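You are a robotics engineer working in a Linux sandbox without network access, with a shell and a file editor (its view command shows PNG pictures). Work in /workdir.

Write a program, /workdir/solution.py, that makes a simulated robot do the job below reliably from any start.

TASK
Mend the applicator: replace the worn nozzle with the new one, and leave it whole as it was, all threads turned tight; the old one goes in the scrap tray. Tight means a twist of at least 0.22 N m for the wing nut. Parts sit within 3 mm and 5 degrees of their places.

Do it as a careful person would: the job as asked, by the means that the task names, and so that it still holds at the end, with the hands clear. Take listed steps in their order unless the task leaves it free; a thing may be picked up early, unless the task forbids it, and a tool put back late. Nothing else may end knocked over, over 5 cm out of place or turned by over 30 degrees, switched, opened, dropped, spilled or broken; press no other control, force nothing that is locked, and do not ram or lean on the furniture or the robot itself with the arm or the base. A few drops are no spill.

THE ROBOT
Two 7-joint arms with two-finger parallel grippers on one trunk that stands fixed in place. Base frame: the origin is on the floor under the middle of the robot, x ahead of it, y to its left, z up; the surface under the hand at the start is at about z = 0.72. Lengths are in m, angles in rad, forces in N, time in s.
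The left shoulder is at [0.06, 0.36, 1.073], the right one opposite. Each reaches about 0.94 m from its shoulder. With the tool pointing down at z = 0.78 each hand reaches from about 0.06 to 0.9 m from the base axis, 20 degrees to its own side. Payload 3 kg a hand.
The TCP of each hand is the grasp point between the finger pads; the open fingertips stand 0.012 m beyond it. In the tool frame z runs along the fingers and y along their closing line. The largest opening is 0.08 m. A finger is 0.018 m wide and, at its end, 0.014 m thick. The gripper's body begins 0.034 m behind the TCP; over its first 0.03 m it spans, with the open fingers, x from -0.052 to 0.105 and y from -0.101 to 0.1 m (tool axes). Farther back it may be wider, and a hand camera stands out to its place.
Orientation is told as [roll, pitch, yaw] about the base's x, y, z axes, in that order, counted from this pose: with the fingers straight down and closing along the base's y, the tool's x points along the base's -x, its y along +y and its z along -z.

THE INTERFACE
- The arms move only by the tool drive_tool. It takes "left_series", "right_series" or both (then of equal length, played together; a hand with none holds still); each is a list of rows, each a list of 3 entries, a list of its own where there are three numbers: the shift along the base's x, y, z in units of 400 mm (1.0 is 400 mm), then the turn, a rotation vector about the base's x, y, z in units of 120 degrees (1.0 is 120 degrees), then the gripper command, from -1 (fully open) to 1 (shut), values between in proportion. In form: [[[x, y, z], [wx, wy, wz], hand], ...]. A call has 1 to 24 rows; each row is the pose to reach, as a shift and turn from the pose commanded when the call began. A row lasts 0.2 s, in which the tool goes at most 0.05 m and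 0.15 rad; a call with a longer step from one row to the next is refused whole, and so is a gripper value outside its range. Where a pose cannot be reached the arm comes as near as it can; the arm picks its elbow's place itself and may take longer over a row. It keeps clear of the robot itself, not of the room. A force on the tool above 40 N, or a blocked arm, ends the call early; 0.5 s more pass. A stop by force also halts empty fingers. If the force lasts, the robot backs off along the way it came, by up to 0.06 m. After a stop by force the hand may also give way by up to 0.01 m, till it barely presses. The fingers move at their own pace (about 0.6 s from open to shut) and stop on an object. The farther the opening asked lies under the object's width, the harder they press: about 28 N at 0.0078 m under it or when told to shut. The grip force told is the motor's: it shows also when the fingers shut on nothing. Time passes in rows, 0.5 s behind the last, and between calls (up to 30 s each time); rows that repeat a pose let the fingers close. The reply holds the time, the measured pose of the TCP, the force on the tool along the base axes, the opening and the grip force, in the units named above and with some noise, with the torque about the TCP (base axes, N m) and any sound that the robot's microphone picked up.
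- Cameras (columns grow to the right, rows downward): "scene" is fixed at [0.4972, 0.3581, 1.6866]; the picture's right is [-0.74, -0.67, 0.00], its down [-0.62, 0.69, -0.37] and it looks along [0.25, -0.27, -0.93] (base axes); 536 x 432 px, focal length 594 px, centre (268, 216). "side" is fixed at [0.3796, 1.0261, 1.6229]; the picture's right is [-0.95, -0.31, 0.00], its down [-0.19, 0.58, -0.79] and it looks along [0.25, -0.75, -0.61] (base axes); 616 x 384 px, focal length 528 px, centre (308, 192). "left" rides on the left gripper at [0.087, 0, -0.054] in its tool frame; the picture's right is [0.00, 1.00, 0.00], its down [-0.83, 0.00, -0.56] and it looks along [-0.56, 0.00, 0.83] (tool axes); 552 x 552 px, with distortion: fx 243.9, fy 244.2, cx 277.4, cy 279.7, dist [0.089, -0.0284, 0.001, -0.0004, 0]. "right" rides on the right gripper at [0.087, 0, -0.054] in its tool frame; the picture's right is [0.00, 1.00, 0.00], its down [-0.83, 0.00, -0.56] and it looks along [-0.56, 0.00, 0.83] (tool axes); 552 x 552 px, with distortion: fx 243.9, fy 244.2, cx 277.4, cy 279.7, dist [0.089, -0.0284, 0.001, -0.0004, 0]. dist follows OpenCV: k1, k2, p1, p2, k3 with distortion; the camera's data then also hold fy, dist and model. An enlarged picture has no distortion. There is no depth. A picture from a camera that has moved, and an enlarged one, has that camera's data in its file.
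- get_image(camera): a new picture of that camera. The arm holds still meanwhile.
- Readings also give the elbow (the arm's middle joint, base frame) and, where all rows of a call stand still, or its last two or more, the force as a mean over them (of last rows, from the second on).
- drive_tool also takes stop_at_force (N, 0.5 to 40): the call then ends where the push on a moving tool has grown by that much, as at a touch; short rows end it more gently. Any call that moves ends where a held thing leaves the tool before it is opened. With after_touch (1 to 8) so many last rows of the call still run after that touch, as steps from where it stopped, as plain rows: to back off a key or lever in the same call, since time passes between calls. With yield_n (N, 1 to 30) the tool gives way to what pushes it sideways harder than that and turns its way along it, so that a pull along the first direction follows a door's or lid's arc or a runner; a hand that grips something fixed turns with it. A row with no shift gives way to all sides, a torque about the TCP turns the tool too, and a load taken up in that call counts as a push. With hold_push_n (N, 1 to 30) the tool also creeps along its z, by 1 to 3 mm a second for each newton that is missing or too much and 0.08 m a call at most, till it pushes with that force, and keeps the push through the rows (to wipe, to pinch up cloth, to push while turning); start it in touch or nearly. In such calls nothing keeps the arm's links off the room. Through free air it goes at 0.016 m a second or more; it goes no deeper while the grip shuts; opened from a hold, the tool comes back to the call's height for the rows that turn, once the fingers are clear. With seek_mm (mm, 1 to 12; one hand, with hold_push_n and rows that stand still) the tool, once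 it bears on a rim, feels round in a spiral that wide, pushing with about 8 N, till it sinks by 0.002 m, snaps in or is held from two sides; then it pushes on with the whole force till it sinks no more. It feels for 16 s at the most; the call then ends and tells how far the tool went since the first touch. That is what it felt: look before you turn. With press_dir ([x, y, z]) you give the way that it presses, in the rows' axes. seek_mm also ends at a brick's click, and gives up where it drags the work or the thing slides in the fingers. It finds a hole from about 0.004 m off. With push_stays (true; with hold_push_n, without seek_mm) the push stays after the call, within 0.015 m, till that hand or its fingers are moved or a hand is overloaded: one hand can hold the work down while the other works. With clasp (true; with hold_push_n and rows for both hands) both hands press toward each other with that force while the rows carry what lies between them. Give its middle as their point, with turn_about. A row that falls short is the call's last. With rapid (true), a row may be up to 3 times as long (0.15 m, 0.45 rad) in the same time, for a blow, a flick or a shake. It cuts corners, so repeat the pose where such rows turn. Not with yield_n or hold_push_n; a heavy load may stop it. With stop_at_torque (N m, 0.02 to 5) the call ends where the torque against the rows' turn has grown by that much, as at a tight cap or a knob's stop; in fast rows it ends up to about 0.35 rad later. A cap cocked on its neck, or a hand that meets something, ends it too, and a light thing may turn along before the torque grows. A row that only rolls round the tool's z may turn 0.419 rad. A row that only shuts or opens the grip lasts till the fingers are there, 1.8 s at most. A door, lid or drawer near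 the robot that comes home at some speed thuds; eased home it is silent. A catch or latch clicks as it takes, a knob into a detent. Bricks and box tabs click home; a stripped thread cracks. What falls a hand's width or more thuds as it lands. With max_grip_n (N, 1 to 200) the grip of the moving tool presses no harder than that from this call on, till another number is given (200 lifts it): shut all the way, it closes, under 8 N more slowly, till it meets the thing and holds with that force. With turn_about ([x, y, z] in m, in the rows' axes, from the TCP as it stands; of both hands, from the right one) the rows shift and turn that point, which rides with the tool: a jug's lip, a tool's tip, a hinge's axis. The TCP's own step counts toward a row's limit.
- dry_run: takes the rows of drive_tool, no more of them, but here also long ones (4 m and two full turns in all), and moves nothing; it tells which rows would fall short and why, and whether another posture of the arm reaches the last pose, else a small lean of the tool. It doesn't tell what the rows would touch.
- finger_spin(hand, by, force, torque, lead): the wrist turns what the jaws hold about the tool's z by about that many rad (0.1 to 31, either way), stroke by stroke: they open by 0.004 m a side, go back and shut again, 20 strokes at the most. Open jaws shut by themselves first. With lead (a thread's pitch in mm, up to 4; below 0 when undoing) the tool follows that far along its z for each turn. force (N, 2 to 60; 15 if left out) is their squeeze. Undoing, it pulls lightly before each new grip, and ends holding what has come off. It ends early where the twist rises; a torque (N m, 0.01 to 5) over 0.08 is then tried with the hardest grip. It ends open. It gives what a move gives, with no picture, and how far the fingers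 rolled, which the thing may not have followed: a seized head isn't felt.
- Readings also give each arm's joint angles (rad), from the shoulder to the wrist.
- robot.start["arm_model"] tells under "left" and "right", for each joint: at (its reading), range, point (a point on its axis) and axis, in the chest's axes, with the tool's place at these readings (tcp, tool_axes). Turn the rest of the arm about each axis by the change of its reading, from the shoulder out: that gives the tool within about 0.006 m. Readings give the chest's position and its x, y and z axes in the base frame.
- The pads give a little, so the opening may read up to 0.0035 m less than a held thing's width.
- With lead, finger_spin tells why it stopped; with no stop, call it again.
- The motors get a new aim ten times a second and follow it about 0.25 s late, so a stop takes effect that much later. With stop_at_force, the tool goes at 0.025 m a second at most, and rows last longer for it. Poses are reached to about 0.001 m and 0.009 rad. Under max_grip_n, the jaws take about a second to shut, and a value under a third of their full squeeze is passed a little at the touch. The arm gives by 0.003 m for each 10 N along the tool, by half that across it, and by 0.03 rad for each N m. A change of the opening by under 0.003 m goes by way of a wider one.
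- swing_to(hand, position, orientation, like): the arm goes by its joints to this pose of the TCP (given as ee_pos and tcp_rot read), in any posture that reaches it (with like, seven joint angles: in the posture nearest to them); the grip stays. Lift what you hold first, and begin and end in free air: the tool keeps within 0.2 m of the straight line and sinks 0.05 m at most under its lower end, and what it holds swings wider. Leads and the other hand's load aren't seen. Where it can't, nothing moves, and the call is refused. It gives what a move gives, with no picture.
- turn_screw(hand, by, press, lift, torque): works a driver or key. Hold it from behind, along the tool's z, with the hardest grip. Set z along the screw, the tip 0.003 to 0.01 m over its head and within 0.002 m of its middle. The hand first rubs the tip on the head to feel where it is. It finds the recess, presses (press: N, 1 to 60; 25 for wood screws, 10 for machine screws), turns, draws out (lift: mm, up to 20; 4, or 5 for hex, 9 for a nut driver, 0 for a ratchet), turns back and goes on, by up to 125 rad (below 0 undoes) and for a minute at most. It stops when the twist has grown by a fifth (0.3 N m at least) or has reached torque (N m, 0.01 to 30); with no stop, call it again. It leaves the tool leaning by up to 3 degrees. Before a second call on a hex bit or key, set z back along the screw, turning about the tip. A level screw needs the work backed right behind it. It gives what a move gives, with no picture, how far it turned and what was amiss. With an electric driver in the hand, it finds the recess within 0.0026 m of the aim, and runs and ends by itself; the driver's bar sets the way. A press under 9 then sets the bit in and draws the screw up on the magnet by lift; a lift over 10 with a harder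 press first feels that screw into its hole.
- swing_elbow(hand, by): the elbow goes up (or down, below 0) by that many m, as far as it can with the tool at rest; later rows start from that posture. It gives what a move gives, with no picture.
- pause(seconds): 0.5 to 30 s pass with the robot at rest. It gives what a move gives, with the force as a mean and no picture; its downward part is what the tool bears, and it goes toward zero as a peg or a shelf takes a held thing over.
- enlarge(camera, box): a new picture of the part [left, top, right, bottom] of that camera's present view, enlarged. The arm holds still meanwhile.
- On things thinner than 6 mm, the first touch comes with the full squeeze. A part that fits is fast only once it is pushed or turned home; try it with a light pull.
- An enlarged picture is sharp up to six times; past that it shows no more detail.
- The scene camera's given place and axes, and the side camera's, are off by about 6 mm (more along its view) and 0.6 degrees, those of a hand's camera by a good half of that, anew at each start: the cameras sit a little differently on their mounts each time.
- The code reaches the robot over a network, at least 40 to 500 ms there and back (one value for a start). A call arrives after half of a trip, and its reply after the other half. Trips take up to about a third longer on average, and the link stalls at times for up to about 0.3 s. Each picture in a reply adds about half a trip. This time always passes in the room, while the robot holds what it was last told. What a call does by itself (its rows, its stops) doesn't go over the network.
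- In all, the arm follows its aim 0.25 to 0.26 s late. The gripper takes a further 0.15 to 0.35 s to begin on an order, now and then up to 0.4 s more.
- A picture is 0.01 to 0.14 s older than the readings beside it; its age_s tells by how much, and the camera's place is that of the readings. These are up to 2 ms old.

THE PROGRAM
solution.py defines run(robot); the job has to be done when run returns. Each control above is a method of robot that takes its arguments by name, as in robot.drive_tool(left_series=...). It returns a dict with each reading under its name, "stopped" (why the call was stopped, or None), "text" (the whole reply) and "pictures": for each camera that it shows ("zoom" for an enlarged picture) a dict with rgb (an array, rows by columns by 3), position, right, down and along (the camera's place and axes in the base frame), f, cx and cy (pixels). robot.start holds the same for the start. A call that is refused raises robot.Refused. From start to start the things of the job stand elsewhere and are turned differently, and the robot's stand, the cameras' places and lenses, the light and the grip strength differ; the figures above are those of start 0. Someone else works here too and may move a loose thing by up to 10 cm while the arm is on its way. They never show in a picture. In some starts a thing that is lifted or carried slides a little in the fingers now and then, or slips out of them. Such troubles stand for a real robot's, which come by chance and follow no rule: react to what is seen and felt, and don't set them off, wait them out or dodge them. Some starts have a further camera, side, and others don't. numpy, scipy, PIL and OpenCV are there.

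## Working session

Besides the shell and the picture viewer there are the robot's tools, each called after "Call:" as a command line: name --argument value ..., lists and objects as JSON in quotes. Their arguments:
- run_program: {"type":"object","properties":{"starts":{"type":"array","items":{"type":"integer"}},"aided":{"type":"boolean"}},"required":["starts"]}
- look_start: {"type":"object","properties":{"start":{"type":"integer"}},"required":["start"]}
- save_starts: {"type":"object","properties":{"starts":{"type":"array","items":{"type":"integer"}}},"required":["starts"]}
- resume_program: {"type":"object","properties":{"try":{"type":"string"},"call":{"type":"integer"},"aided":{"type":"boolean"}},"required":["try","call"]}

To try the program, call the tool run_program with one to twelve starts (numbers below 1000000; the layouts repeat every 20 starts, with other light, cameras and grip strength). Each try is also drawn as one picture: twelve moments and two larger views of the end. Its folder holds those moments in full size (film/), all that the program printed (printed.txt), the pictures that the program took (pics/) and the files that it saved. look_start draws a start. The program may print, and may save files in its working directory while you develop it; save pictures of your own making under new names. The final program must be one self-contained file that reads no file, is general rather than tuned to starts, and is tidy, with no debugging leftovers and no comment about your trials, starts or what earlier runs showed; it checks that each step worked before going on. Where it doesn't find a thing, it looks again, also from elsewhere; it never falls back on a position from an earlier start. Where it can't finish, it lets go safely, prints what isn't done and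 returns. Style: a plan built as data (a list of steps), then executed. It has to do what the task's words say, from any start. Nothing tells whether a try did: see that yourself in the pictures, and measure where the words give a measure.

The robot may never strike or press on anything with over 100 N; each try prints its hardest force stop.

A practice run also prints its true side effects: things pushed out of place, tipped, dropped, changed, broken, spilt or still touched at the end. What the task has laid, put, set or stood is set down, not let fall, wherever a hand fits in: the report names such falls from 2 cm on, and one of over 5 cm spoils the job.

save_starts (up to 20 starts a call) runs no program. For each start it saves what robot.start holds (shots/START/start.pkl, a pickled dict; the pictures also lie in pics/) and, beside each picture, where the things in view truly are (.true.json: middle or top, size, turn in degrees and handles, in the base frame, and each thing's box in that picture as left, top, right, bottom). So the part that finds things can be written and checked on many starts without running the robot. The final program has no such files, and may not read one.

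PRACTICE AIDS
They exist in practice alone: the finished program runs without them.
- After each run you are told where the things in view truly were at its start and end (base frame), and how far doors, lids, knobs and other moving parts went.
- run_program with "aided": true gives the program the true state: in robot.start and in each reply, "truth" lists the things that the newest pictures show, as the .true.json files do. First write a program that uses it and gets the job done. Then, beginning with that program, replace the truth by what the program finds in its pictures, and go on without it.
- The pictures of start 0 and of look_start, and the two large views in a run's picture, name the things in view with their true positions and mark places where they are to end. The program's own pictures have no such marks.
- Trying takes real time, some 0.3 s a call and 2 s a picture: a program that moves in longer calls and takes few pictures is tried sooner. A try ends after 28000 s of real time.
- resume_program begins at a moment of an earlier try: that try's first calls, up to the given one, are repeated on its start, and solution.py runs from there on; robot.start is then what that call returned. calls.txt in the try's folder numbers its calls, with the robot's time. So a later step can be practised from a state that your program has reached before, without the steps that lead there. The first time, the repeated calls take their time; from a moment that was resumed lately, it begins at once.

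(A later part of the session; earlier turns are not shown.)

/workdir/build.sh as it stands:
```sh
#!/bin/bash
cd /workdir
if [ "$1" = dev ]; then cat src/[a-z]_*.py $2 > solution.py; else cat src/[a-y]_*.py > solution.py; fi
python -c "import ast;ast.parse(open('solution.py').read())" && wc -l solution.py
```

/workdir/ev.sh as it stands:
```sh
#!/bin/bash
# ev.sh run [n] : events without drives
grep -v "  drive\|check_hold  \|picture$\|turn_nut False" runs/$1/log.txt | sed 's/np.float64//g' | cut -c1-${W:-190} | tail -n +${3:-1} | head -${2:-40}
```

```bash
cd /workdir && for r in 030_start20 030_start23 030_start29; do echo "## $r"; grep -B6 -A1 "left the tool" runs/$r/log.txt | grep -v check_hold | cut -c1-170; done; grep -h "examine True" runs/030_start2[039]/log.txt | cut -c1-170
```

```text
## 030_start20
[139 322s] picture
[140 325s]   drive 7 {'stop_at_force': 12} [0.7346, 0.2493, 0.8313] [0.003, 0.003, -1.569] F [0.6, 0.3, -2.4] T -0.01 w 0.0518 [[0.3, 0.7, -0.2, 1.7, 0.2, 0.8, -1.5]]
[140 325s] take  clamp plate at [0.7346 0.2493 0.8232] yaw -89.9 lean 0.2 | err [-0.4 -0.7  0.2] true yaw -90.0 tilt 0  inhand [  0.   -0.  -14.1] 
[140 325s] best_move clamp plate 0.1s cost 3.2 w 0.052 [0.735 0.249 0.831] [-90.0, 0.0, 0.0] -> [0.62  0.01  0.734] [-90.0, -0.0, -0.0] tilt 0
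[141 330s]   drive 22  [0.6194, 0.0091, 0.8154] [0.002, 0.002, -1.572] F [0.5, 0.0, 0.9] T 0.05 w 0.0002 [[0.7, 0.7, -0.1, 1.8, 0.1, 0.7, -1.1], 'stopped in row 22 (left 
[142 331s]   drive 1  [0.6193, 0.0092, 0.8154] [0.002, 0.002, -1.572] F [0.5, -0.3, -0.5] T 0.04 w 0.0342 [[0.7, 0.7, -0.1, 1.8, 0.1, 0.7, -1.1]]
## 030_start23
[140 322s]   drive 7 {'stop_at_force': 12} [0.7355, 0.1985, 0.8336] [0.0, 0.0, -1.57] F [0.5, -0.1, -0.3] T 0.02 w 0.0521 [[0.3, 0.7, -0.0, 1.6, 0.0, 0.8, -1.4]]
[140 322s] take  clamp plate at [0.7355 0.1989 0.8253] yaw -90.0 lean 0.0 | err [ 0.5 -1.1 26.3] true yaw -90.0 tilt 0  inhand [ -0.4   0.  -14.3] 
[140 322s] best_move clamp plate 0.1s cost 3.4 w 0.052 [0.736 0.198 0.834] [-90.0, 0.0, 0.0] -> [ 0.69  -0.     0.735] [0.0, 0.0, 0.0] tilt 0
[141 326s] MOVED new nozzle [0.599 0.075 0.75 ] -> [0.544 0.044 0.752] -15.0 36
[141 326s] MOVED worn nozzle [0.735 0.2   0.803] -> [ 0.558 -0.034  0.739] -41.0 108
[141 326s]   drive 19  [0.7048, 0.0689, 0.8323] [-0.003, 0.002, -0.534] F [-0.1, -0.1, -1.4] T -0.05 w 0.0 [[0.6, 0.8, -0.2, 1.5, 0.2, 0.8, -0.2], 'stopped in row 15 (lef
[142 327s]   drive 1  [0.7056, 0.0701, 0.8333] [-0.002, 0.0, -0.532] F [-0.1, -0.2, -0.1] T 0.02 w 0.0341 [[0.6, 0.8, -0.2, 1.5, 0.2, 0.8, -0.2]]
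--
[249 673s] confirm True worn nozzle at [ 0.609  -0.1004  0.7396] yaw 173.0 lean 107.5 | err [-1.  -0.4  0.6] true yaw -108.0 tilt 108 agree 0.94  
[250 674s]   drive 1  [0.6057, -0.1, 0.8003] [0.005, 0.906, -3.126] F [-0.2, 0.7, 0.4] T -0.03 w 0.0669 [[1.3, 0.9, -0.7, 1.7, -1.3, 0.2, -0.8]]
[251 677s]   drive 11 {'stop_at_force': 5} [0.6061, -0.1005, 0.7452] [0.003, 0.906, -3.126] F [0.0, -0.3, 0.3] T -0.01 w 0.0669 [[1.3, 1.1, -0.7, 1.6, -1.4, 0.2, -0.7]]
[252 679s]   drive 1  [0.606, -0.1007, 0.7453] [0.003, 0.906, -3.126] F [1.0, -0.5, 0.2] T 0.03 w 0.0307 [[1.3, 1.1, -0.7, 1.6, -1.4, 0.2, -0.7]]
[253 682s]   drive 7 {'stop_at_force': 12} [0.606, -0.1006, 0.7757] [0.003, 0.906, -3.126] F [-1.4, 0.5, -0.4] T 0.0 w 0.0 [[1.3, 1.0, -0.7, 1.7, -1.4, 0.2, -0.8], 'stopp
[253 682s] take TROUBLE a move was stopped (stopped in row 7 (left hand): the held thing left the tool; the commanded pose is now the measured one)
[254 683s]   drive 1  [0.606, -0.1006, 0.7757] [0.003, 0.906, -3.126] F [-0.1, 0.4, -0.2] T -0.01 w 0.034 [[1.3, 1.0, -0.7, 1.7, -1.4, 0.2, -0.8]]
## 030_start29
[221 494s]   drive 1  [0.6288, 0.2593, 0.7392] [-0.003, -0.002, -0.78] F [0.6, 0.6, 1.1] T 0.01 w 0.0172 [[0.3, 0.7, -0.1, 2.1, 0.2, 0.4, -0.8]]
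[222 494s] picture
[223 496s]   drive 7 {'stop_at_force': 12} [0.6293, 0.2584, 0.7698] [-0.003, -0.002, -0.782] F [-0.2, 0.2, -0.8] T -0.03 w 0.0172 [[0.4, 0.6, -0.2, 2.1, 0.3, 0.5, -0.8]]
[223 496s] take  left nut at [0.6293 0.2584 0.7636] yaw -44.8 lean 0.2 | err [ 0.3 -0.6 -0.4] true yaw -45.0 tilt 0  inhand [ -0.   0. -19.] 
[224 499s]   drive 23  [0.6665, 0.2582, 0.8272] [-0.002, -0.007, 0.01] F [0.1, -0.7, 0.6] T 0.03 w 0.0 [[0.5, 0.6, -0.4, 2.0, 0.3, 0.6, -0.0], 'stopped in row 12 (left ha
[225 501s]   drive 1  [0.6663, 0.2585, 0.8276] [-0.002, -0.007, 0.01] F [0.4, 0.6, 0.3] T 0.0 w 0.0338 [[0.5, 0.6, -0.4, 2.0, 0.3, 0.6, -0.0]]
[193 454s] examine True clamp plate at [ 0.6014 -0.0386  0.7262] yaw -82.5 lean 0.0 | err [-0.6 -0.6  0.2] true yaw -82.0 tilt 0   
[219 519s] examine True worn nozzle at [0.7353 0.2501 0.8035] yaw -89.9 lean 0.0 | err [-0.7  0.1  0.5] true yaw -85.0 tilt 0   
[160 363s] examine True clamp plate at [0.6554 0.0642 0.7263] yaw -36.7 lean 0.0 | err [ 0.4 -0.8  0.3] true yaw -37.0 tilt 180   
[226 591s] examine True worn nozzle at [ 0.5577 -0.0347  0.7396] yaw -121.5 lean 107.5 | err [-0.3 -0.7  0.6] true yaw -41.0 tilt 108   
[246 648s] examine True worn nozzle at [ 0.6107 -0.1007  0.7396] yaw 172.8 lean 107.5 | err [ 0.7 -0.7  0.6] true yaw -108.0 tilt 108   
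[272 725s] examine True worn nozzle at [ 0.613  -0.07    0.7396] yaw -175.8 lean 107.5 | err [ 0.  -1.   0.6] true yaw 109.0 tilt 108   
[293 786s] examine True worn nozzle at [ 0.6107 -0.1173  0.7508] yaw -61.4 lean 0.0 | err [-0.3 -0.3 -0.2] true yaw 169.0 tilt 0   
[328 865s] examine True new nozzle at [0.5446 0.0431 0.7525] yaw 3.0 lean 36.7 | err [ 0.6 -0.9  0.5] true yaw -15.0 tilt 36   
[348 918s] examine True new nozzle at [ 0.6092 -0.0811  0.7508] yaw -0.3 lean 0.0 | err [ 0.2 -0.1 -0.2] true yaw -10.0 tilt 0   
[386 1001s] examine True clamp plate at [0.6897 0.0405 0.7263] yaw 0.4 lean 0.0 | err [ 0.7 -0.5  0.3] true yaw 0.0 tilt 180   
[408 1048s] examine True clamp plate at [ 6.902e-01 -1.000e-04  7.263e-01] yaw 0.1 lean 0.0   
[216 477s] examine True left nut at [0.6294 0.2593 0.733 ] yaw -44.6 lean 0.0 | err [ 0.4 -0.7 -0. ] true yaw -45.0 tilt 0   
[243 541s] examine True left nut at [0.6513 0.2581 0.733 ] yaw -19.5 lean 0.0 | err [ 0.3 -0.9 -0. ] true yaw -20.0 tilt 0   
[263 588s] examine True left nut at [0.6317 0.2393 0.733 ] yaw 3.3 lean 0.0 | err [-0.3 -0.7 -0. ] true yaw 3.0 tilt 0   
[327 753s] examine True right nut at [0.6091 0.2611 0.733 ] yaw 44.5 lean 0.0 | err [ 0.1 -0.9 -0. ] true yaw 45.0 tilt 0   
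[347 803s] examine True right nut at [0.5898 0.2399 0.733 ] yaw 89.7 lean 0.0 | err [-0.2 -0.1 -0. ] true yaw 90.0 tilt 0   
```

```bash
cd /workdir && ls runs/030_start23 | grep -v "^v[0-9]\|^state" ; cat runs/030_start23/printed.txt | tail -20; grep "clamp plate" runs/030_start23/log.txt | tail -5 | cut -c1-200; grep -h "examine True clamp plate\|confirm True clamp plate" runs/0[23]*/log.txt | grep -c "tilt 180"; for r in runs/0[123]*; do n=$(grep "clamp plate" $r/log.txt 2>/dev/null| grep -c "tilt 1[78][0-9]"); m=$(grep -c "INJECT" $r/log.txt 2>/dev/null); [ "$n" != 0 ] && echo $r $n inj $m; done
```

```text
calls.txt
film
film.png
log.txt
pics
printed.txt
solution.py
put the clamp plate aside: a move was stopped (stopped in row 15 (left hand): the held thing left the tool; the commanded pose is now the measured one)
the clamp plate slipped out of the fingers
put the worn nozzle in the scrap tray: the fingers did not close on the worn nozzle as they should
put the worn nozzle in the scrap tray: a move was stopped (stopped in row 7 (left hand): the held thing left the tool; the commanded pose is now the measured one)
the worn nozzle slipped out of the fingers
the right nut is tight: it bore 0.73 N m (0.22 asked)
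the left nut is tight: it bore 0.68 N m (0.22 asked)
the right nut is tight: it bore 0.93 N m (0.22 asked)
the clamp plate sits 0.6 mm from its place and leans 0.1 deg
the new nozzle sits 0.6 mm from its place and leans 0.0 deg
the left nut sits 0.7 mm from its place and leans 0.0 deg
the right nut sits 0.6 mm from its place and leans 0.0 deg
[419 1072s] check_grip  clamp plate at [0.7354 0.1986 0.8491] yaw -90.1 lean 0.7 | err [ 0.4 -1.4  0.1] true yaw -90.0 tilt 180  inhand [ -0.2  -0.  -14.5] 
[422 1080s] check_hold  clamp plate at [0.7356 0.1996 0.7941] yaw -90.1 lean 0.1 | err [ 0.6 -0.4  0.1] true yaw -90.0 tilt 179   
[423 1081s] release  clamp plate at [0.7356 0.1996 0.7941] yaw -90.1 lean 0.1 | err [-0.4 -0.4  0.1] true yaw -90.0 tilt 180   
[425 1083s] confirm True clamp plate at [0.7356 0.1993 0.7943] yaw -90.0 lean 0.0 | err [-0.4 -0.7  0.3] true yaw -90.0 tilt 180 agree 0.94  
[560 1380s] confirm True clamp plate at [0.7357 0.1994 0.7946] yaw -90.0 lean 0.1 | err [-0.3 -0.6  0.6] true yaw -90.0 tilt 180 agree 0.93  
70
runs/022_start9 300 inj 3
runs/027_start9 199 inj 0
runs/030_start23 28 inj 0
```

```bash
cd /workdir && export OMP_NUM_THREADS=1 OPENBLAS_NUM_THREADS=1; (timeout 200 python t10.py 031_start32 140 'left nut' 2>&1 | tail -5 | cut -c1-200 &) ; timeout 200 python t10.py 031_start34 131 'left nut' 2>&1 | tail -5 | cut -c1-200; sleep 5; ./build.sh dev exp/loop.py
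```

```text
031_start34 131 left nut truth [([0.646, 0.137, 0.739], 90), ([0.735, 0.144, 0.813], 0)]
    [0.647 0.137 0.735] 12.5s [(0.84, [0.645, 0.138, 0.739], 90), (0.84, [0.645, 0.138, 0.739], 90), (0.81, [0.645, 0.138, 0.739], 90), (0.81, [0.645, 0.138, 0.739], 90)]
031_start32 140 left nut truth [([0.562, -0.021, 0.739], 90), ([0.735, 0.144, 0.813], 0)]
    [ 0.561 -0.024  0.734] 13.4s [(0.77, [0.563, -0.021, 0.739], 90), (0.74, [0.563, -0.021, 0.739], 90), (0.73, [0.563, -0.021, 0.739], 90), (0.63, [0.561, -0.03, 0.739], 90)]
1963 solution.py
```

Call:
run_program --starts '[32,34,35,36,37,39]' --aided true

```text
start 32: the program ran to its end; ended at 1424 s after 421 calls; force stops 0; side effects: none; picture: runs/033_start32/film.png
truly, at the start (base frame, m): new nozzle middle [0.609, 0.123, 0.75], turned 159.0 degrees; clamp plate middle [0.735, 0.2, 0.794], turned -90.0 degrees; wing nut middle [0.735, 0.256, 0.813], turned -90.0 degrees; wing nut middle [0.735, 0.144, 0.813], turned -90.0 degrees; worn nozzle middle [0.735, 0.2, 0.803], turned -90.0 degrees; scrap top [0.67, -0.148, 0.724], turned -94.0 degrees; scrap tray middle [0.67, -0.148, 0.735], turned -94.0 degrees; green plug middle [0.621, 0.345, 0.727], turned 1.0 degrees; blue plug middle [0.657, 0.405, 0.727], turned 1.0 degrees; red plug middle [0.693, 0.345, 0.727], turned 1.0 degrees; white plug middle [0.729, 0.405, 0.727], turned 1.0 degrees
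truly, at the end (base frame, m): new nozzle middle [0.606, 0.122, 0.751], turned 161.0 degrees; clamp plate middle [0.735, 0.2, 0.794], turned -90.0 degrees; wing nut middle [0.611, 0.239, 0.729], turned -46.0 degrees; wing nut middle [0.735, 0.144, 0.813], turned -90.0 degrees; worn nozzle middle [0.735, 0.2, 0.804], turned -90.0 degrees; scrap top [0.67, -0.148, 0.724], turned -94.0 degrees; green plug middle [0.621, 0.345, 0.727], turned 1.0 degrees; red plug middle [0.693, 0.345, 0.727], turned 1.0 degrees; blue plug middle [0.657, 0.405, 0.727], turned 1.0 degrees; white plug middle [0.729, 0.405, 0.727], turned 1.0 degrees; scrap tray middle [0.67, -0.148, 0.735], turned -94.0 degrees; applicator leaflet middle [1.013, 0.153, 0.853], turned -84.0 degrees
aside: a move was stopped (the held thing left the tool; the commanded pose is now the measured one)
the left nut slipped out of the fingers
aside True 108
back: a move was stopped (the held thing left the tool; the commanded pose is now the measured one)
the left nut slipped out of the fingers
back True 209
aside: a move was stopped (the held thing left the tool; the commanded pose is now the measured one)
the left nut slipped out of the fingers
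aside: the hand met something on its way down
aside True 334
back: a move was stopped (the held thing left the tool; the commanded pose is now the measured one)
the left nut slipped out of the fingers
back: the left nut lies where the hand cannot get at it
back: the left nut lies where the hand cannot get at it
ENDED Budget()

start 34: the program ran to its end; ended at 1002 s after 332 calls; force stops 0; side effects: none; picture: runs/033_start34/film.png
truly, at the start (base frame, m): new nozzle middle [0.631, -0.008, 0.75], turned -44.0 degrees; clamp plate middle [0.735, 0.2, 0.794], turned -90.0 degrees; wing nut middle [0.735, 0.256, 0.813], turned -90.0 degrees; wing nut middle [0.735, 0.144, 0.813], turned -90.0 degrees; worn nozzle middle [0.735, 0.2, 0.803], turned -90.0 degrees; scrap top [0.822, -0.072, 0.724], turned -78.0 degrees; green plug middle [0.621, 0.345, 0.727], turned 1.0 degrees; scrap tray middle [0.822, -0.072, 0.735], turned -78.0 degrees; blue plug middle [0.657, 0.405, 0.727], turned 1.0 degrees; red plug middle [0.693, 0.345, 0.727], turned 1.0 degrees
truly, at the end (base frame, m): new nozzle middle [0.631, -0.008, 0.751], turned -44.0 degrees; clamp plate middle [0.735, 0.2, 0.794], turned -89.0 degrees; wing nut middle [0.61, -0.119, 0.729], turned -45.0 degrees; wing nut middle [0.735, 0.144, 0.813], turned -90.0 degrees; worn nozzle middle [0.735, 0.2, 0.804], turned -90.0 degrees; scrap top [0.822, -0.072, 0.724], turned -78.0 degrees; scrap tray middle [0.822, -0.072, 0.735], turned -78.0 degrees
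aside: a move was stopped (the held thing left the tool; the commanded pose is now the measured one)
the left nut slipped out of the fingers
aside True 109
back: a move was stopped (the held thing left the tool; the commanded pose is now the measured one)
the left nut slipped out of the fingers
back: a move was stopped (stopped in row 12 (left hand): the held thing left the tool; the commanded pose is now the measured one)
the left nut slipped out of the fingers
back True 220
aside: a move was stopped (the held thing left the tool; the commanded pose is now the measured one)
the left nut slipped out of the fingers
aside: the left nut found no footing where it was to stand
aside: the left nut found no footing where it was to stand
aside: the left nut found no footing where it was to stand
aside: the left nut found no footing where it was to stand
ENDED Budget()

start 35: the program ran to its end; ended at 678 s after 207 calls; force stops 0; side effects: none; picture: runs/033_start35/film.png
truly, at the start (base frame, m): new nozzle middle [0.668, 0.155, 0.75], turned 8.0 degrees; clamp plate middle [0.735, 0.15, 0.794], turned -90.0 degrees; wing nut middle [0.735, 0.206, 0.813], turned -90.0 degrees; wing nut middle [0.735, 0.094, 0.813], turned -90.0 degrees; worn nozzle middle [0.735, 0.15, 0.803], turned -90.0 degrees; scrap top [0.677, -0.004, 0.724], turned 116.0 degrees; green plug middle [0.621, 0.295, 0.727], turned 1.0 degrees; scrap tray middle [0.677, -0.004, 0.735], turned 116.0 degrees; blue plug middle [0.657, 0.355, 0.727], turned 1.0 degrees; red plug middle [0.693, 0.295, 0.727], turned 1.0 degrees; white plug middle [0.729, 0.355, 0.727], turned 1.0 degrees
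truly, at the end (base frame, m): new nozzle middle [0.671, 0.156, 0.75], turned 9.0 degrees; clamp plate middle [0.735, 0.15, 0.794], turned -90.0 degrees; wing nut middle [0.527, 0.136, 0.729], turned 60.0 degrees; wing nut middle [0.735, 0.094, 0.813], turned -90.0 degrees; worn nozzle middle [0.735, 0.15, 0.804], turned -90.0 degrees; scrap top [0.677, -0.004, 0.724], turned 116.0 degrees; white plug middle [0.729, 0.355, 0.727], turned 1.0 degrees; red plug middle [0.693, 0.295, 0.727], turned 1.0 degrees; blue plug middle [0.657, 0.355, 0.727], turned 1.0 degrees; green plug middle [0.621, 0.295, 0.727], turned 1.0 degrees; wiring chart middle [1.064, 0.55, 0.853], turned -90.0 degrees; applicator leaflet middle [0.932, 0.032, 0.853], turned -80.0 degrees; scrap tray middle [0.677, -0.004, 0.735], turned 116.0 degrees
aside: a move was stopped (the held thing left the tool; the commanded pose is now the measured one)
the left nut slipped out of the fingers
aside True 109
back: a move was stopped (the held thing left the tool; the commanded pose is now the measured one)
the left nut slipped out of the fingers
ENDED Budget()

start 36: the program ran to its end; ended at 885 s after 289 calls; force stops 0; side effects: none; picture: runs/033_start36/film.png
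truly, at the start (base frame, m): new nozzle middle [0.792, -0.027, 0.75], turned -123.0 degrees; clamp plate middle [0.735, 0.2, 0.794], turned -90.0 degrees; wing nut middle [0.735, 0.256, 0.813], turned -90.0 degrees; wing nut middle [0.735, 0.144, 0.813], turned -90.0 degrees; worn nozzle middle [0.735, 0.2, 0.803], turned -90.0 degrees; scrap top [0.64, -0.127, 0.724], turned -78.0 degrees; scrap tray middle [0.64, -0.127, 0.735], turned -78.0 degrees; green plug middle [0.621, 0.345, 0.727], turned 1.0 degrees; blue plug middle [0.657, 0.405, 0.727], turned 1.0 degrees; red plug middle [0.693, 0.345, 0.727], turned 1.0 degrees; white plug middle [0.729, 0.405, 0.727], turned 1.0 degrees
truly, at the end (base frame, m): new nozzle middle [0.792, -0.027, 0.75], turned -123.0 degrees; clamp plate middle [0.735, 0.2, 0.794], turned -90.0 degrees; wing nut middle [0.65, 0.525, 0.733], turned -63.0 degrees; wing nut middle [0.735, 0.144, 0.813], turned -90.0 degrees; worn nozzle middle [0.735, 0.2, 0.804], turned -90.0 degrees; scrap top [0.64, -0.127, 0.724], turned -78.0 degrees; white plug middle [0.729, 0.405, 0.727], turned 1.0 degrees; red plug middle [0.693, 0.345, 0.727], turned 1.0 degrees; blue plug middle [0.657, 0.405, 0.727], turned 1.0 degrees; green plug middle [0.621, 0.345, 0.727], turned 1.0 degrees; wiring chart middle [1.064, 0.6, 0.853], turned -90.0 degrees; applicator leaflet middle [0.973, 0.014, 0.853], turned -91.0 degrees
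aside: a move was stopped (the held thing left the tool; the commanded pose is now the measured one)
the left nut slipped out of the fingers
aside True 131
back: a move was stopped (the held thing left the tool; the commanded pose is now the measured one)
the left nut slipped out of the fingers
back True 208
aside: a move was stopped (the held thing left the tool; the commanded pose is now the measured one)
the left nut slipped out of the fingers
ENDED Budget()

start 37: the program ran to its end; ended at 588 s after 162 calls; force stops 0; side effects: nz nut1 on the floor; picture: runs/033_start37/film.png
truly, at the start (base frame, m): new nozzle middle [0.611, 0.075, 0.75], turned -125.0 degrees; clamp plate middle [0.735, 0.2, 0.794], turned -90.0 degrees; wing nut middle [0.735, 0.256, 0.813], turned -90.0 degrees; wing nut middle [0.735, 0.144, 0.813], turned -90.0 degrees; worn nozzle middle [0.735, 0.2, 0.803], turned -90.0 degrees; scrap top [0.715, -0.156, 0.724], turned -90.0 degrees; green plug middle [0.621, 0.345, 0.727], turned 1.0 degrees; blue plug middle [0.657, 0.405, 0.727], turned 1.0 degrees; scrap tray middle [0.715, -0.156, 0.735], turned -90.0 degrees; red plug middle [0.693, 0.345, 0.727], turned 1.0 degrees; white plug middle [0.729, 0.405, 0.727], turned 1.0 degrees
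truly, at the end (base frame, m): new nozzle middle [0.611, 0.075, 0.75], turned -125.0 degrees; clamp plate middle [0.735, 0.2, 0.794], turned -90.0 degrees; wing nut middle [0.351, 0.2, 0.009], turned 145.0 degrees; wing nut middle [0.735, 0.144, 0.813], turned -90.0 degrees; worn nozzle middle [0.735, 0.2, 0.804], turned -90.0 degrees; scrap top [0.715, -0.156, 0.724], turned -90.0 degrees; white plug middle [0.729, 0.405, 0.727], turned 1.0 degrees; red plug middle [0.693, 0.345, 0.727], turned 1.0 degrees; blue plug middle [0.657, 0.405, 0.727], turned 1.0 degrees; green plug middle [0.621, 0.345, 0.727], turned 1.0 degrees; wiring chart middle [1.064, 0.6, 0.853], turned -90.0 degrees; applicator leaflet middle [1.058, 0.096, 0.853], turned -109.0 degrees
aside: a move was stopped (the held thing left the tool; the commanded pose is now the measured one)
the left nut slipped out of the fingers
ENDED Budget()

start 39: the program ran to its end; ended at 651 s after 278 calls; force stops 0; side effects: none; picture: runs/033_start39/film.png
truly, at the start (base frame, m): new nozzle middle [0.638, 0.048, 0.75], turned -44.0 degrees; clamp plate middle [0.735, 0.2, 0.794], turned -90.0 degrees; wing nut middle [0.735, 0.256, 0.813], turned -90.0 degrees; wing nut middle [0.735, 0.144, 0.813], turned -90.0 degrees; worn nozzle middle [0.735, 0.2, 0.803], turned -90.0 degrees; scrap top [0.674, -0.118, 0.724], turned 69.0 degrees; green plug middle [0.621, 0.345, 0.727], turned 1.0 degrees; blue plug middle [0.657, 0.405, 0.727], turned 1.0 degrees; scrap tray middle [0.674, -0.118, 0.735], turned 69.0 degrees; red plug middle [0.693, 0.345, 0.727], turned 1.0 degrees; white plug middle [0.729, 0.405, 0.727], turned 1.0 degrees
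truly, at the end (base frame, m): new nozzle middle [0.638, 0.048, 0.75], turned -44.0 degrees; clamp plate middle [0.735, 0.2, 0.794], turned -90.0 degrees; wing nut middle [0.735, 0.256, 0.813], turned -90.0 degrees; wing nut middle [0.571, -0.04, 0.733], turned -98.0 degrees; worn nozzle middle [0.735, 0.2, 0.803], turned -90.0 degrees; scrap top [0.674, -0.121, 0.724], turned 68.0 degrees; green plug middle [0.621, 0.345, 0.727], turned 1.0 degrees; blue plug middle [0.657, 0.405, 0.727], turned 1.0 degrees; red plug middle [0.693, 0.345, 0.727], turned 1.0 degrees; white plug middle [0.729, 0.405, 0.727], turned 1.0 degrees
aside: a move was stopped (the held thing left the tool; the commanded pose is now the measured one)
the right nut slipped out of the fingers
aside True 108
back: a move was stopped (the held thing left the tool; the commanded pose is now the measured one)
the right nut slipped out of the fingers
back True 147
aside: a move was stopped (the held thing left the tool; the commanded pose is now the measured one)
the right nut slipped out of the fingers
aside True 206
back: a move was stopped (the held thing left the tool; the commanded pose is now the measured one)
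the right nut slipped out of the fingers
back True 267
```

```bash
cd /workdir && W=200 ./ev.sh 033_start34 400 | grep -v "see_wings\|check_grip" | tail -42
```

```text
[220 610s] best_move left nut 0.1s cost 3.3/0.0 w 0.018 [0.736 0.257 0.844] [89.0, 0.0, 0.0] -> [0.641 0.091 0.739] [45.0, -0.0, 0.0] tilt 0
[221 612s] INJECT DROP left nut 0 16
[232 631s] sightings left nut 10.5s [(0.73, [0.713, 0.233, 0.805], 90), (0.7, [0.714, 0.232, 0.809], 90), (0.7, [0.714, 0.232, 0.809], 90), (0.69, [0.714, 0.232, 0.809], 88), (0.69, [0.714, 0.232, 0.8
[232 631s] sightings left nut 12.6s [(0.5, [0.824, 0.363, 0.782], 90), (0.49, [0.824, 0.365, 0.783], 90), (0.49, [0.825, 0.359, 0.788], 151), (0.48, [0.824, 0.36, 0.782], 180), (0.48, [0.822, 0.363, 0
[232 631s] sightings left nut 9.0s [(0.51, [0.907, 0.461, 0.728], 90), (0.5, [0.906, 0.461, 0.729], 85), (0.49, [0.899, 0.456, 0.728], 90), (0.49, [0.906, 0.456, 0.727], 90), (0.48, [0.893, 0.456, 0.7
[232 631s] sightings left nut 10.2s [(0.55, [0.824, 0.417, 0.739], 90), (0.53, [0.825, 0.414, 0.737], 90), (0.52, [0.825, 0.407, 0.782], 90), (0.52, [0.825, 0.407, 0.782], 90), (0.51, [0.829, 0.408, 0
[232 631s] sightings left nut 12.2s [(0.45, [0.719, 0.249, 0.796], 90), (0.44, [0.72, 0.249, 0.797], 92), (0.16, [0.735, 0.246, 0.815], 90), (0.13, [0.71, 0.25, 0.731], 90), (0.12, [0.739, 0.242, 0.81
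[240 675s] sightings left nut 11.8s [(0.73, [0.714, 0.234, 0.804], 90), (0.7, [0.714, 0.231, 0.809], 90), (0.7, [0.714, 0.231, 0.809], 90), (0.69, [0.713, 0.235, 0.804], 101), (0.68, [0.714, 0.231, 0.
[240 675s] examine True left nut at [0.7138 0.2344 0.8043] yaw -4.4 lean 90.0 | err [-0.2  3.4 -4.7] true yaw 133.0 tilt 90   
[240 675s] search  left nut at [0.7138 0.2344 0.8043] yaw -4.4 lean 90.0 | err [-0.2  3.4 -4.7] true yaw 133.0 tilt 90   
[240 675s] best_move left nut 2.3s cost 23.9/7.5 w 0.026 [0.714 0.234 0.811] [-94.0, 0.0, 0.0] -> [0.59  0.06  0.754] [0.0, 0.0, -0.0] tilt 90
[240 675s] best_move left nut 0.6s cost 1.5/1.0 w 0.000 [0.719 0.232 0.835] [-45.0, 0.0, 0.0] -> [0.669 0.208 0.835] [-45.0, 0.0, 0.0] tilt 90
[243 704s] drag_clear True left nut at [0.7138 0.2344 0.8043] yaw -4.4 lean 90.0 | err [-0.2  3.4 -4.7] true yaw 134.0 tilt 90   
[252 722s] sightings left nut 10.3s [(0.75, [0.712, 0.231, 0.812], 130), (0.75, [0.712, 0.231, 0.812], 130), (0.74, [0.714, 0.233, 0.807], 81), (0.72, [0.714, 0.23, 0.809], 115), (0.69, [0.714, 0.232,
[252 722s] sightings left nut 10.5s [(0.55, [0.825, 0.408, 0.781], 90), (0.54, [0.825, 0.408, 0.781], 90), (0.53, [0.826, 0.407, 0.781], 21), (0.53, [0.825, 0.408, 0.781], 82), (0.53, [0.825, 0.408, 0
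[252 722s] sightings left nut 9.4s [(0.5, [0.828, 0.369, 0.789], 172), (0.5, [0.828, 0.369, 0.789], 165), (0.49, [0.825, 0.364, 0.781], 90), (0.49, [0.825, 0.365, 0.782], 90), (0.48, [0.824, 0.361, 0.
[252 722s] sightings left nut 8.9s [(0.49, [0.517, 0.206, 0.738], 90), (0.49, [0.517, 0.209, 0.738], 90), (0.47, [0.517, 0.206, 0.737], 90), (0.47, [0.514, 0.209, 0.734], 90), (0.47, [0.515, 0.212, 0.
[252 722s] sightings left nut 10.0s [(0.47, [0.719, 0.246, 0.798], 90), (0.47, [0.72, 0.245, 0.798], 56), (0.19, [0.737, 0.248, 0.815], 90), (0.11, [0.715, 0.252, 0.735], 90), (0.11, [0.743, 0.248, 0.
[260 765s] sightings left nut 12.4s [(0.73, [0.714, 0.234, 0.805], 90), (0.71, [0.714, 0.234, 0.805], 92), (0.71, [0.715, 0.233, 0.808], 99), (0.71, [0.715, 0.233, 0.809], 90), (0.7, [0.714, 0.232, 0.
[260 765s] examine True left nut at [0.7139 0.2336 0.8049] yaw -8.6 lean 90.0 | err [-0.1  2.6 -4.1] true yaw 134.0 tilt 90   
[260 765s] search  left nut at [0.7139 0.2336 0.8049] yaw -8.6 lean 90.0 | err [-0.1  2.6 -4.1] true yaw 134.0 tilt 90   
[260 765s] best_move left nut 1.9s cost 22.9/4.9 w 0.029 [0.714 0.231 0.812] [-76.0, 0.0, 0.0] -> [0.612 0.082 0.754] [68.0, 0.0, 0.0] tilt 90
[266 801s] best_move left nut 0.1s cost 13.6/0.0 w 0.025 [0.714 0.231 0.842] [-76.0, -0.0, -0.0] -> [0.612 0.082 0.754] [68.0, -0.0, -0.0] tilt 90
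[272 821s] take TROUBLE the left nut found no footing where it was to stand
[273 823s] best_move left nut 0.1s cost 10.6/0.0 w 0.025 [0.612 0.082 0.772] [68.0, 0.0, -0.0] -> [0.573 0.08  0.754] [23.0, 0.0, 0.0] tilt 90
[279 839s] take TROUBLE the left nut found no footing where it was to stand
[280 842s] best_move left nut 0.1s cost 10.7/0.0 w 0.025 [0.571 0.081 0.772] [22.0, -0.0, -0.0] -> [ 0.612 -0.122  0.754] [-22.0, -0.0, -0.0] tilt 90
[285 859s] take TROUBLE the left nut found no footing where it was to stand
[286 862s] best_move left nut 0.1s cost 9.4/0.0 w 0.025 [ 0.612 -0.121  0.772] [-22.0, 0.0, -0.0] -> [ 0.648 -0.078  0.754] [-202.0, 0.0, 0.0] tilt 90
[293 882s] take TROUBLE the left nut found no footing where it was to stand
[294 884s] best_move left nut 0.1s cost 10.2/0.0 w 0.025 [ 0.648 -0.078  0.772] [-203.0, 0.0, 0.0] -> [ 0.628 -0.098  0.754] [-202.0, 0.0, 0.0] tilt 90
[300 900s] release  left nut at [ 0.6306 -0.0999  0.7252] yaw -134.9 lean 90.0 | err [ 0.6 -1.9 -3.8] true yaw -20.0 tilt 90   
[309 914s] sightings left nut 11.1s [(0.89, [0.629, -0.098, 0.729], 90), (0.87, [0.629, -0.098, 0.729], 90), (0.86, [0.629, -0.098, 0.729], 89), (0.7, [0.63, -0.097, 0.729], 90), (0.68, [0.629, -0.098
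[309 914s] examine True left nut at [ 0.6293 -0.0979  0.729 ] yaw 70.7 lean 90.0 | err [-0.7  0.1 -0. ] true yaw -20.0 tilt 90   
[309 914s] best_move left nut 2.6s cost 11.8/0.3 w 0.038 [ 0.631 -0.092  0.736] [-109.0, 12.0, 0.0] -> [ 0.614 -0.116  0.744] [-135.0, 12.0, 0.0] tilt 90
[312 941s] confirm True left nut at [ 0.6295 -0.0985  0.729 ] yaw 71.1 lean 90.0 | err [-0.5 -0.5 -0. ] true yaw -20.0 tilt 90 agree 0.92  
[316 949s] best_move left nut 0.1s cost 10.5/0.0 w 0.037 [ 0.632 -0.092  0.767] [-109.0, 12.0, -0.0] -> [ 0.614 -0.116  0.744] [-135.0, 12.0, -0.0] tilt 90
[322 963s] release  left nut at [ 0.6109 -0.1193  0.729 ] yaw 44.1 lean 90.2 | err [ 0.9 -0.3  0. ] true yaw -45.0 tilt 90   
[331 980s] sightings left nut 9.7s [(0.88, [0.61, -0.118, 0.729], 90), (0.88, [0.61, -0.118, 0.729], 90), (0.88, [0.61, -0.118, 0.729], 90), (0.87, [0.61, -0.118, 0.729], 90), (0.87, [0.61, -0.118, 0.
[331 980s] examine True left nut at [ 0.6097 -0.1183  0.729 ] yaw 44.5 lean 90.0 | err [-0.3  0.7 -0. ] true yaw -45.0 tilt 90   
[331 980s] best_move left nut 2.3s cost 5.9/1.5 w 0.037 [ 0.614 -0.114  0.737] [-136.0, -34.0, 0.0] -> [ 0.615 -0.115  0.742] [45.0, 43.0, -0.0] tilt 13
[332 1002s] BUDGET
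```

```bash
cd /workdir && W=200 ./ev.sh 033_start32 400 | grep -v "see_wings\|check_grip" | tail -22;  W=200 ./ev.sh 033_start35 400 | grep -v "see_wings\|check_grip" | tail -22;  W=200 ./ev.sh 033_start36 400 | grep -v "see_wings\|check_grip" | tail -22
```

```text
[372 1220s] sightings left nut 9.2s [(0.85, [0.657, 0.141, 0.729], 90), (0.85, [0.657, 0.141, 0.729], 90), (0.83, [0.657, 0.141, 0.729], 90), (0.83, [0.657, 0.141, 0.729], 90), (0.82, [0.657, 0.141, 0
[380 1247s] sightings left nut 13.4s [(0.84, [0.656, 0.141, 0.729], 90), (0.84, [0.656, 0.141, 0.729], 90), (0.84, [0.656, 0.141, 0.729], 90), (0.82, [0.656, 0.141, 0.729], 90), (0.82, [0.656, 0.141, 
[380 1247s] examine True left nut at [0.6564 0.1409 0.7292] yaw -98.3 lean 90.0 | err [ 0.4 -0.1  0.2] true yaw -9.0 tilt 90   
[380 1247s] search  left nut at [0.6564 0.1409 0.7292] yaw -98.3 lean 90.0 | err [ 0.4 -0.1  0.2] true yaw -9.0 tilt 90   
[380 1247s] best_move left nut 2.9s cost 27.4/22.0 w 0.037 [0.656 0.135 0.737] [-98.0, 52.0, 0.0] -> [0.584 0.    0.742] [-0.0, -25.0, 0.0] tilt 13
[380 1247s] best_move left nut 0.7s cost 19.2/12.3 w 0.000 [0.663 0.132 0.749] [23.0, 0.0, 0.0] -> [0.675 0.079 0.749] [23.0, 0.0, 0.0] tilt 90
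[380 1247s] drag_clear False left nut at [0.6564 0.1409 0.7292] yaw -98.3 lean 90.0 | err [ 0.4 -0.1  0.2] true yaw -9.0 tilt 90   
[380 1247s] take TROUBLE the left nut lies where the hand cannot get at it
[390 1293s] sightings left nut 9.4s [(0.88, [0.657, 0.141, 0.729], 90), (0.88, [0.657, 0.141, 0.729], 90), (0.88, [0.657, 0.141, 0.729], 90), (0.85, [0.657, 0.141, 0.73], 90), (0.85, [0.657, 0.141, 0.
[398 1321s] sightings left nut 9.8s [(0.86, [0.656, 0.141, 0.729], 90), (0.84, [0.656, 0.141, 0.729], 90), (0.82, [0.656, 0.141, 0.729], 87), (0.69, [0.657, 0.139, 0.73], 166), (0.68, [0.657, 0.137, 0
[398 1321s] examine True left nut at [0.6564 0.1407 0.7292] yaw -98.1 lean 90.0 | err [ 0.4 -0.3  0.2] true yaw -9.0 tilt 90   
[398 1321s] search  left nut at [0.6564 0.1407 0.7292] yaw -98.1 lean 90.0 | err [ 0.4 -0.3  0.2] true yaw -9.0 tilt 90   
[398 1321s] best_move left nut 4.9s cost 32.2/14.8 w 0.026 [0.656 0.141 0.736] [-8.0, -12.0, -0.0] -> [0.61  0.24  0.744] [-45.0, -12.0, -0.0] tilt 90
[398 1321s] best_move left nut 0.5s cost 19.2/12.3 w 0.000 [0.663 0.132 0.749] [22.0, 0.0, 0.0] -> [0.675 0.078 0.749] [22.0, 0.0, 0.0] tilt 90
[398 1321s] drag_clear False left nut at [0.6564 0.1407 0.7292] yaw -98.1 lean 90.0 | err [ 0.4 -0.3  0.2] true yaw -9.0 tilt 90   
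[400 1346s] confirm True left nut at [0.6553 0.1409 0.7292] yaw -97.6 lean 90.0 | err [-0.7 -0.1  0.2] true yaw -9.0 tilt 90 agree 0.78  
[404 1357s] best_move left nut 0.1s cost 14.0/0.0 w 0.026 [0.655 0.14  0.766] [-8.0, -12.0, 0.0] -> [0.61  0.24  0.744] [-45.0, -12.0, -0.0] tilt 90
[411 1379s] release  left nut at [0.6095 0.2394 0.7291] yaw -134.9 lean 90.0 | err [-1.5  0.4  0.1] true yaw -46.0 tilt 90   
[420 1401s] sightings left nut 10.5s [(0.86, [0.611, 0.24, 0.729], 90), (0.86, [0.611, 0.24, 0.729], 90), (0.86, [0.611, 0.24, 0.729], 90), (0.86, [0.611, 0.24, 0.729], 90), (0.85, [0.611, 0.24, 0.729
[420 1401s] examine True left nut at [0.6113 0.2395 0.7292] yaw -135.2 lean 90.0 | err [0.3 0.5 0.2] true yaw -46.0 tilt 90   
[420 1401s] best_move left nut 1.4s cost 7.9/0.9 w 0.037 [0.607 0.235 0.737] [45.0, -24.0, 0.0] -> [0.574 0.224 0.742] [45.0, 53.0, -0.0] tilt 13
[421 1424s] BUDGET
[146 392s] examine False left nut at [0.6508 0.1433 0.8121] yaw -8.6 lean 0.1 | err [-84.2  49.3  -0.9] true yaw -90.0 tilt 0   
[155 421s] sightings left nut 15.0s [(0.55, [0.83, 0.368, 0.737], 90), (0.55, [0.821, 0.355, 0.782], 90), (0.55, [0.82, 0.354, 0.783], 90), (0.55, [0.819, 0.354, 0.784], 90), (0.54, [0.82, 0.355, 0.78
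[155 421s] sightings left nut 15.1s [(0.56, [0.831, 0.362, 0.776], 90), (0.55, [0.833, 0.372, 0.733], 0), (0.54, [0.83, 0.372, 0.734], 90), (0.54, [0.817, 0.353, 0.785], 90), (0.54, [0.817, 0.353, 0.7
[155 421s] sightings left nut 14.8s [(0.12, [0.736, 0.22, 0.733], 0), (0.12, [0.735, 0.216, 0.824], 90), (0.11, [0.736, 0.217, 0.739], 90), (0.11, [0.735, 0.218, 0.733], 180), (0.1, [0.737, 0.211, 0.8
[163 467s] sightings left nut 12.0s [(0.44, [0.829, 0.365, 0.778], 90), (0.43, [0.828, 0.365, 0.739], 90), (0.43, [0.834, 0.364, 0.775], 0), (0.43, [0.829, 0.365, 0.778], 88), (0.42, [0.827, 0.365, 0.
[163 467s] examine False left nut at [0.6508 0.1433 0.8121] yaw -8.6 lean 0.1 | err [-84.2  49.3  -0.9] true yaw -90.0 tilt 0   
[172 494s] sightings left nut 12.5s [(0.38, [0.829, 0.365, 0.729], 90), (0.38, [0.832, 0.359, 0.727], 90), (0.37, [0.831, 0.357, 0.729], 90), (0.37, [0.831, 0.357, 0.729], 90), (0.36, [0.83, 0.361, 0.
[172 494s] examine False left nut at [0.6508 0.1433 0.8121] yaw -8.6 lean 0.1 | err [-84.2  49.3  -0.9] true yaw -90.0 tilt 0   
[181 524s] sightings left nut 15.2s [(0.56, [0.822, 0.356, 0.781], 90), (0.56, [0.83, 0.37, 0.737], 90), (0.55, [0.821, 0.355, 0.782], 90), (0.55, [0.82, 0.354, 0.782], 90), (0.54, [0.825, 0.358, 0.78
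[181 524s] sightings left nut 14.5s [(0.54, [0.818, 0.354, 0.782], 90), (0.53, [0.817, 0.353, 0.784], 90), (0.53, [0.817, 0.353, 0.784], 90), (0.53, [0.818, 0.354, 0.782], 96), (0.53, [0.818, 0.354, 0
[181 524s] sightings left nut 15.8s [(0.43, [0.858, 0.423, 0.733], 180), (0.39, [0.852, 0.42, 0.733], 0), (0.38, [0.856, 0.419, 0.738], 90), (0.38, [0.844, 0.408, 0.752], 0), (0.38, [0.845, 0.406, 0.7
[181 524s] sightings left nut 14.3s [(0.12, [0.736, 0.22, 0.733], 0), (0.12, [0.735, 0.216, 0.824], 90), (0.11, [0.736, 0.217, 0.739], 90), (0.11, [0.735, 0.218, 0.733], 180), (0.1, [0.737, 0.211, 0.8
[189 570s] sightings left nut 10.8s [(0.44, [0.828, 0.362, 0.739], 90), (0.39, [0.825, 0.357, 0.778], 90), (0.38, [0.825, 0.357, 0.778], 90), (0.37, [0.826, 0.356, 0.738], 90), (0.36, [0.821, 0.356, 0
[189 570s] examine False left nut at [0.6508 0.1433 0.8121] yaw -8.6 lean 0.1 | err [-84.2  49.3  -0.9] true yaw -90.0 tilt 0   
[198 599s] sightings left nut 15.2s [(0.55, [0.82, 0.354, 0.782], 90), (0.54, [0.823, 0.368, 0.739], 90), (0.53, [0.823, 0.356, 0.781], 105), (0.52, [0.831, 0.374, 0.734], 90), (0.52, [0.815, 0.352, 0
[198 599s] sightings left nut 14.7s [(0.45, [0.853, 0.421, 0.733], 0), (0.43, [0.854, 0.417, 0.739], 90), (0.4, [0.844, 0.405, 0.748], 90), (0.39, [0.856, 0.421, 0.738], 90), (0.39, [0.841, 0.405, 0.7
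[198 599s] sightings left nut 14.8s [(0.12, [0.736, 0.22, 0.733], 0), (0.12, [0.735, 0.216, 0.824], 90), (0.11, [0.736, 0.217, 0.739], 90), (0.11, [0.735, 0.218, 0.733], 180), (0.1, [0.737, 0.211, 0.8
[206 645s] sightings left nut 13.2s [(0.45, [0.853, 0.421, 0.733], 0), (0.43, [0.856, 0.42, 0.738], 90), (0.4, [0.858, 0.424, 0.733], 180), (0.39, [0.841, 0.405, 0.748], 90), (0.39, [0.844, 0.407, 0.7
[206 645s] sightings left nut 12.4s [(0.56, [0.849, 0.372, 0.766], 90), (0.55, [0.85, 0.373, 0.766], 90), (0.55, [0.85, 0.373, 0.766], 90), (0.54, [0.85, 0.373, 0.766], 87), (0.54, [0.85, 0.373, 0.766
[206 645s] sightings left nut 13.8s [(0.45, [0.844, 0.016, 0.792], 137), (0.45, [0.843, 0.008, 0.793], 90), (0.45, [0.846, 0.012, 0.791], 90), (0.45, [0.843, 0.016, 0.795], 180), (0.45, [0.843, 0.01, 
[206 645s] sightings left nut 12.9s [(0.27, [0.732, 0.211, 0.733], 180), (0.27, [0.74, 0.206, 0.733], 180), (0.25, [0.733, 0.214, 0.733], 0), (0.19, [0.739, 0.217, 0.737], 157), (0.16, [0.737, 0.218, 
[207 678s] BUDGET
[236 649s] examine False left nut at [0.7347 0.2558 0.8546] yaw -91.6 lean 0.3 | err [ -0.3 111.8  41.6] true yaw -90.0 tilt 0   
[245 678s] sightings left nut 13.6s [(0.64, [0.878, 0.055, 0.779], 165), (0.64, [0.878, 0.055, 0.779], 172), (0.64, [0.872, 0.059, 0.782], 90), (0.63, [0.877, 0.057, 0.78], 131), (0.62, [0.876, 0.057,
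[245 678s] sightings left nut 14.1s [(0.5, [0.856, 0.406, 0.771], 106), (0.5, [0.857, 0.407, 0.768], 90), (0.49, [0.887, 0.443, 0.739], 90), (0.49, [0.887, 0.443, 0.739], 90), (0.49, [0.887, 0.443, 0.
[245 678s] sightings left nut 13.8s [(0.47, [0.85, 0.479, 0.739], 90), (0.46, [0.869, 0.489, 0.733], 180), (0.46, [0.869, 0.489, 0.733], 180), (0.46, [0.83, 0.459, 0.763], 90), (0.45, [0.837, 0.466, 0
[245 678s] sightings left nut 15.5s [(0.44, [0.817, 0.341, 0.806], 90), (0.42, [0.817, 0.342, 0.806], 75), (0.4, [0.823, 0.34, 0.785], 90), (0.4, [0.821, 0.339, 0.79], 132), (0.36, [0.811, 0.346, 0.81
[245 678s] sightings left nut 13.6s [(0.11, [0.74, 0.273, 0.806], 147), (0.09, [0.741, 0.27, 0.81], 180), (0.09, [0.743, 0.268, 0.733], 180), (0.07, [0.741, 0.257, 0.739], 90), (0.07, [0.734, 0.257, 0
[253 722s] sightings left nut 10.4s [(0.34, [0.883, 0.045, 0.779], 180), (0.3, [0.886, 0.056, 0.787], 0), (0.3, [0.882, 0.042, 0.776], 90), (0.29, [0.887, 0.055, 0.784], 21), (0.29, [0.882, 0.043, 0.7
[253 722s] examine False left nut at [0.7347 0.2558 0.8546] yaw -91.6 lean 0.3 | err [ -0.3 111.8  41.6] true yaw -90.0 tilt 0   
[262 750s] sightings left nut 9.0s [(0.41, [0.849, 0.421, 0.73], 90), (0.36, [0.848, 0.416, 0.729], 90), (0.34, [0.85, 0.412, 0.775], 90), (0.33, [0.854, 0.403, 0.773], 123), (0.33, [0.85, 0.405, 0.77
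[262 750s] examine False left nut at [0.7347 0.2558 0.8546] yaw -91.6 lean 0.3 | err [ -0.3 111.8  41.6] true yaw -90.0 tilt 0   
[271 776s] sightings left nut 14.2s [(0.51, [0.84, 0.413, 0.776], 155), (0.51, [0.842, 0.414, 0.775], 153), (0.51, [0.829, 0.41, 0.778], 90), (0.49, [0.835, 0.411, 0.777], 109), (0.47, [0.831, 0.403, 
[271 776s] sightings left nut 15.1s [(0.44, [0.822, 0.346, 0.792], 0), (0.42, [0.816, 0.342, 0.805], 90), (0.4, [0.823, 0.34, 0.784], 90), (0.4, [0.819, 0.348, 0.794], 26), (0.39, [0.821, 0.339, 0.79]
[271 776s] sightings left nut 13.8s [(0.48, [0.854, 0.483, 0.739], 90), (0.48, [0.854, 0.482, 0.739], 90), (0.46, [0.844, 0.472, 0.752], 90), (0.46, [0.844, 0.472, 0.752], 90), (0.46, [0.845, 0.473, 0
[271 776s] sightings left nut 12.4s [(0.11, [0.74, 0.273, 0.806], 147), (0.09, [0.741, 0.27, 0.81], 180), (0.09, [0.743, 0.268, 0.733], 180), (0.07, [0.741, 0.257, 0.739], 90), (0.07, [0.734, 0.257, 0
[279 823s] sightings left nut 9.8s [(0.41, [0.83, 0.417, 0.773], 130), (0.4, [0.835, 0.416, 0.771], 19), (0.4, [0.835, 0.412, 0.729], 90), (0.4, [0.835, 0.419, 0.729], 90), (0.4, [0.834, 0.418, 0.769]
[279 823s] examine False left nut at [0.7347 0.2558 0.8546] yaw -91.6 lean 0.3 | err [ -0.3 111.8  41.6] true yaw -90.0 tilt 0   
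[288 850s] sightings left nut 11.6s [(0.53, [0.887, 0.026, 0.78], 90), (0.51, [0.888, 0.027, 0.779], 71), (0.51, [0.888, 0.028, 0.779], 161), (0.5, [0.887, 0.028, 0.78], 143), (0.48, [0.889, 0.024, 0.
[288 850s] sightings left nut 11.4s [(0.44, [0.822, 0.346, 0.792], 0), (0.4, [0.819, 0.348, 0.794], 26), (0.34, [0.81, 0.342, 0.808], 65), (0.33, [0.809, 0.344, 0.81], 90), (0.32, [0.811, 0.344, 0.804
[288 850s] sightings left nut 11.4s [(0.54, [0.826, 0.405, 0.78], 90), (0.53, [0.836, 0.411, 0.775], 22), (0.52, [0.826, 0.405, 0.78], 97), (0.51, [0.84, 0.413, 0.776], 156), (0.51, [0.843, 0.415, 0.7
[288 850s] sightings left nut 11.2s [(0.52, [0.826, 0.411, 0.774], 180), (0.52, [0.83, 0.412, 0.776], 90), (0.48, [0.832, 0.407, 0.777], 114), (0.38, [0.828, 0.401, 0.784], 158), (0.37, [0.83, 0.411, 
[288 850s] sightings left nut 10.0s [(0.11, [0.74, 0.273, 0.806], 147), (0.09, [0.741, 0.27, 0.81], 180), (0.09, [0.743, 0.268, 0.733], 180), (0.07, [0.741, 0.257, 0.739], 90), (0.07, [0.734, 0.257, 0
[289 885s] BUDGET
```

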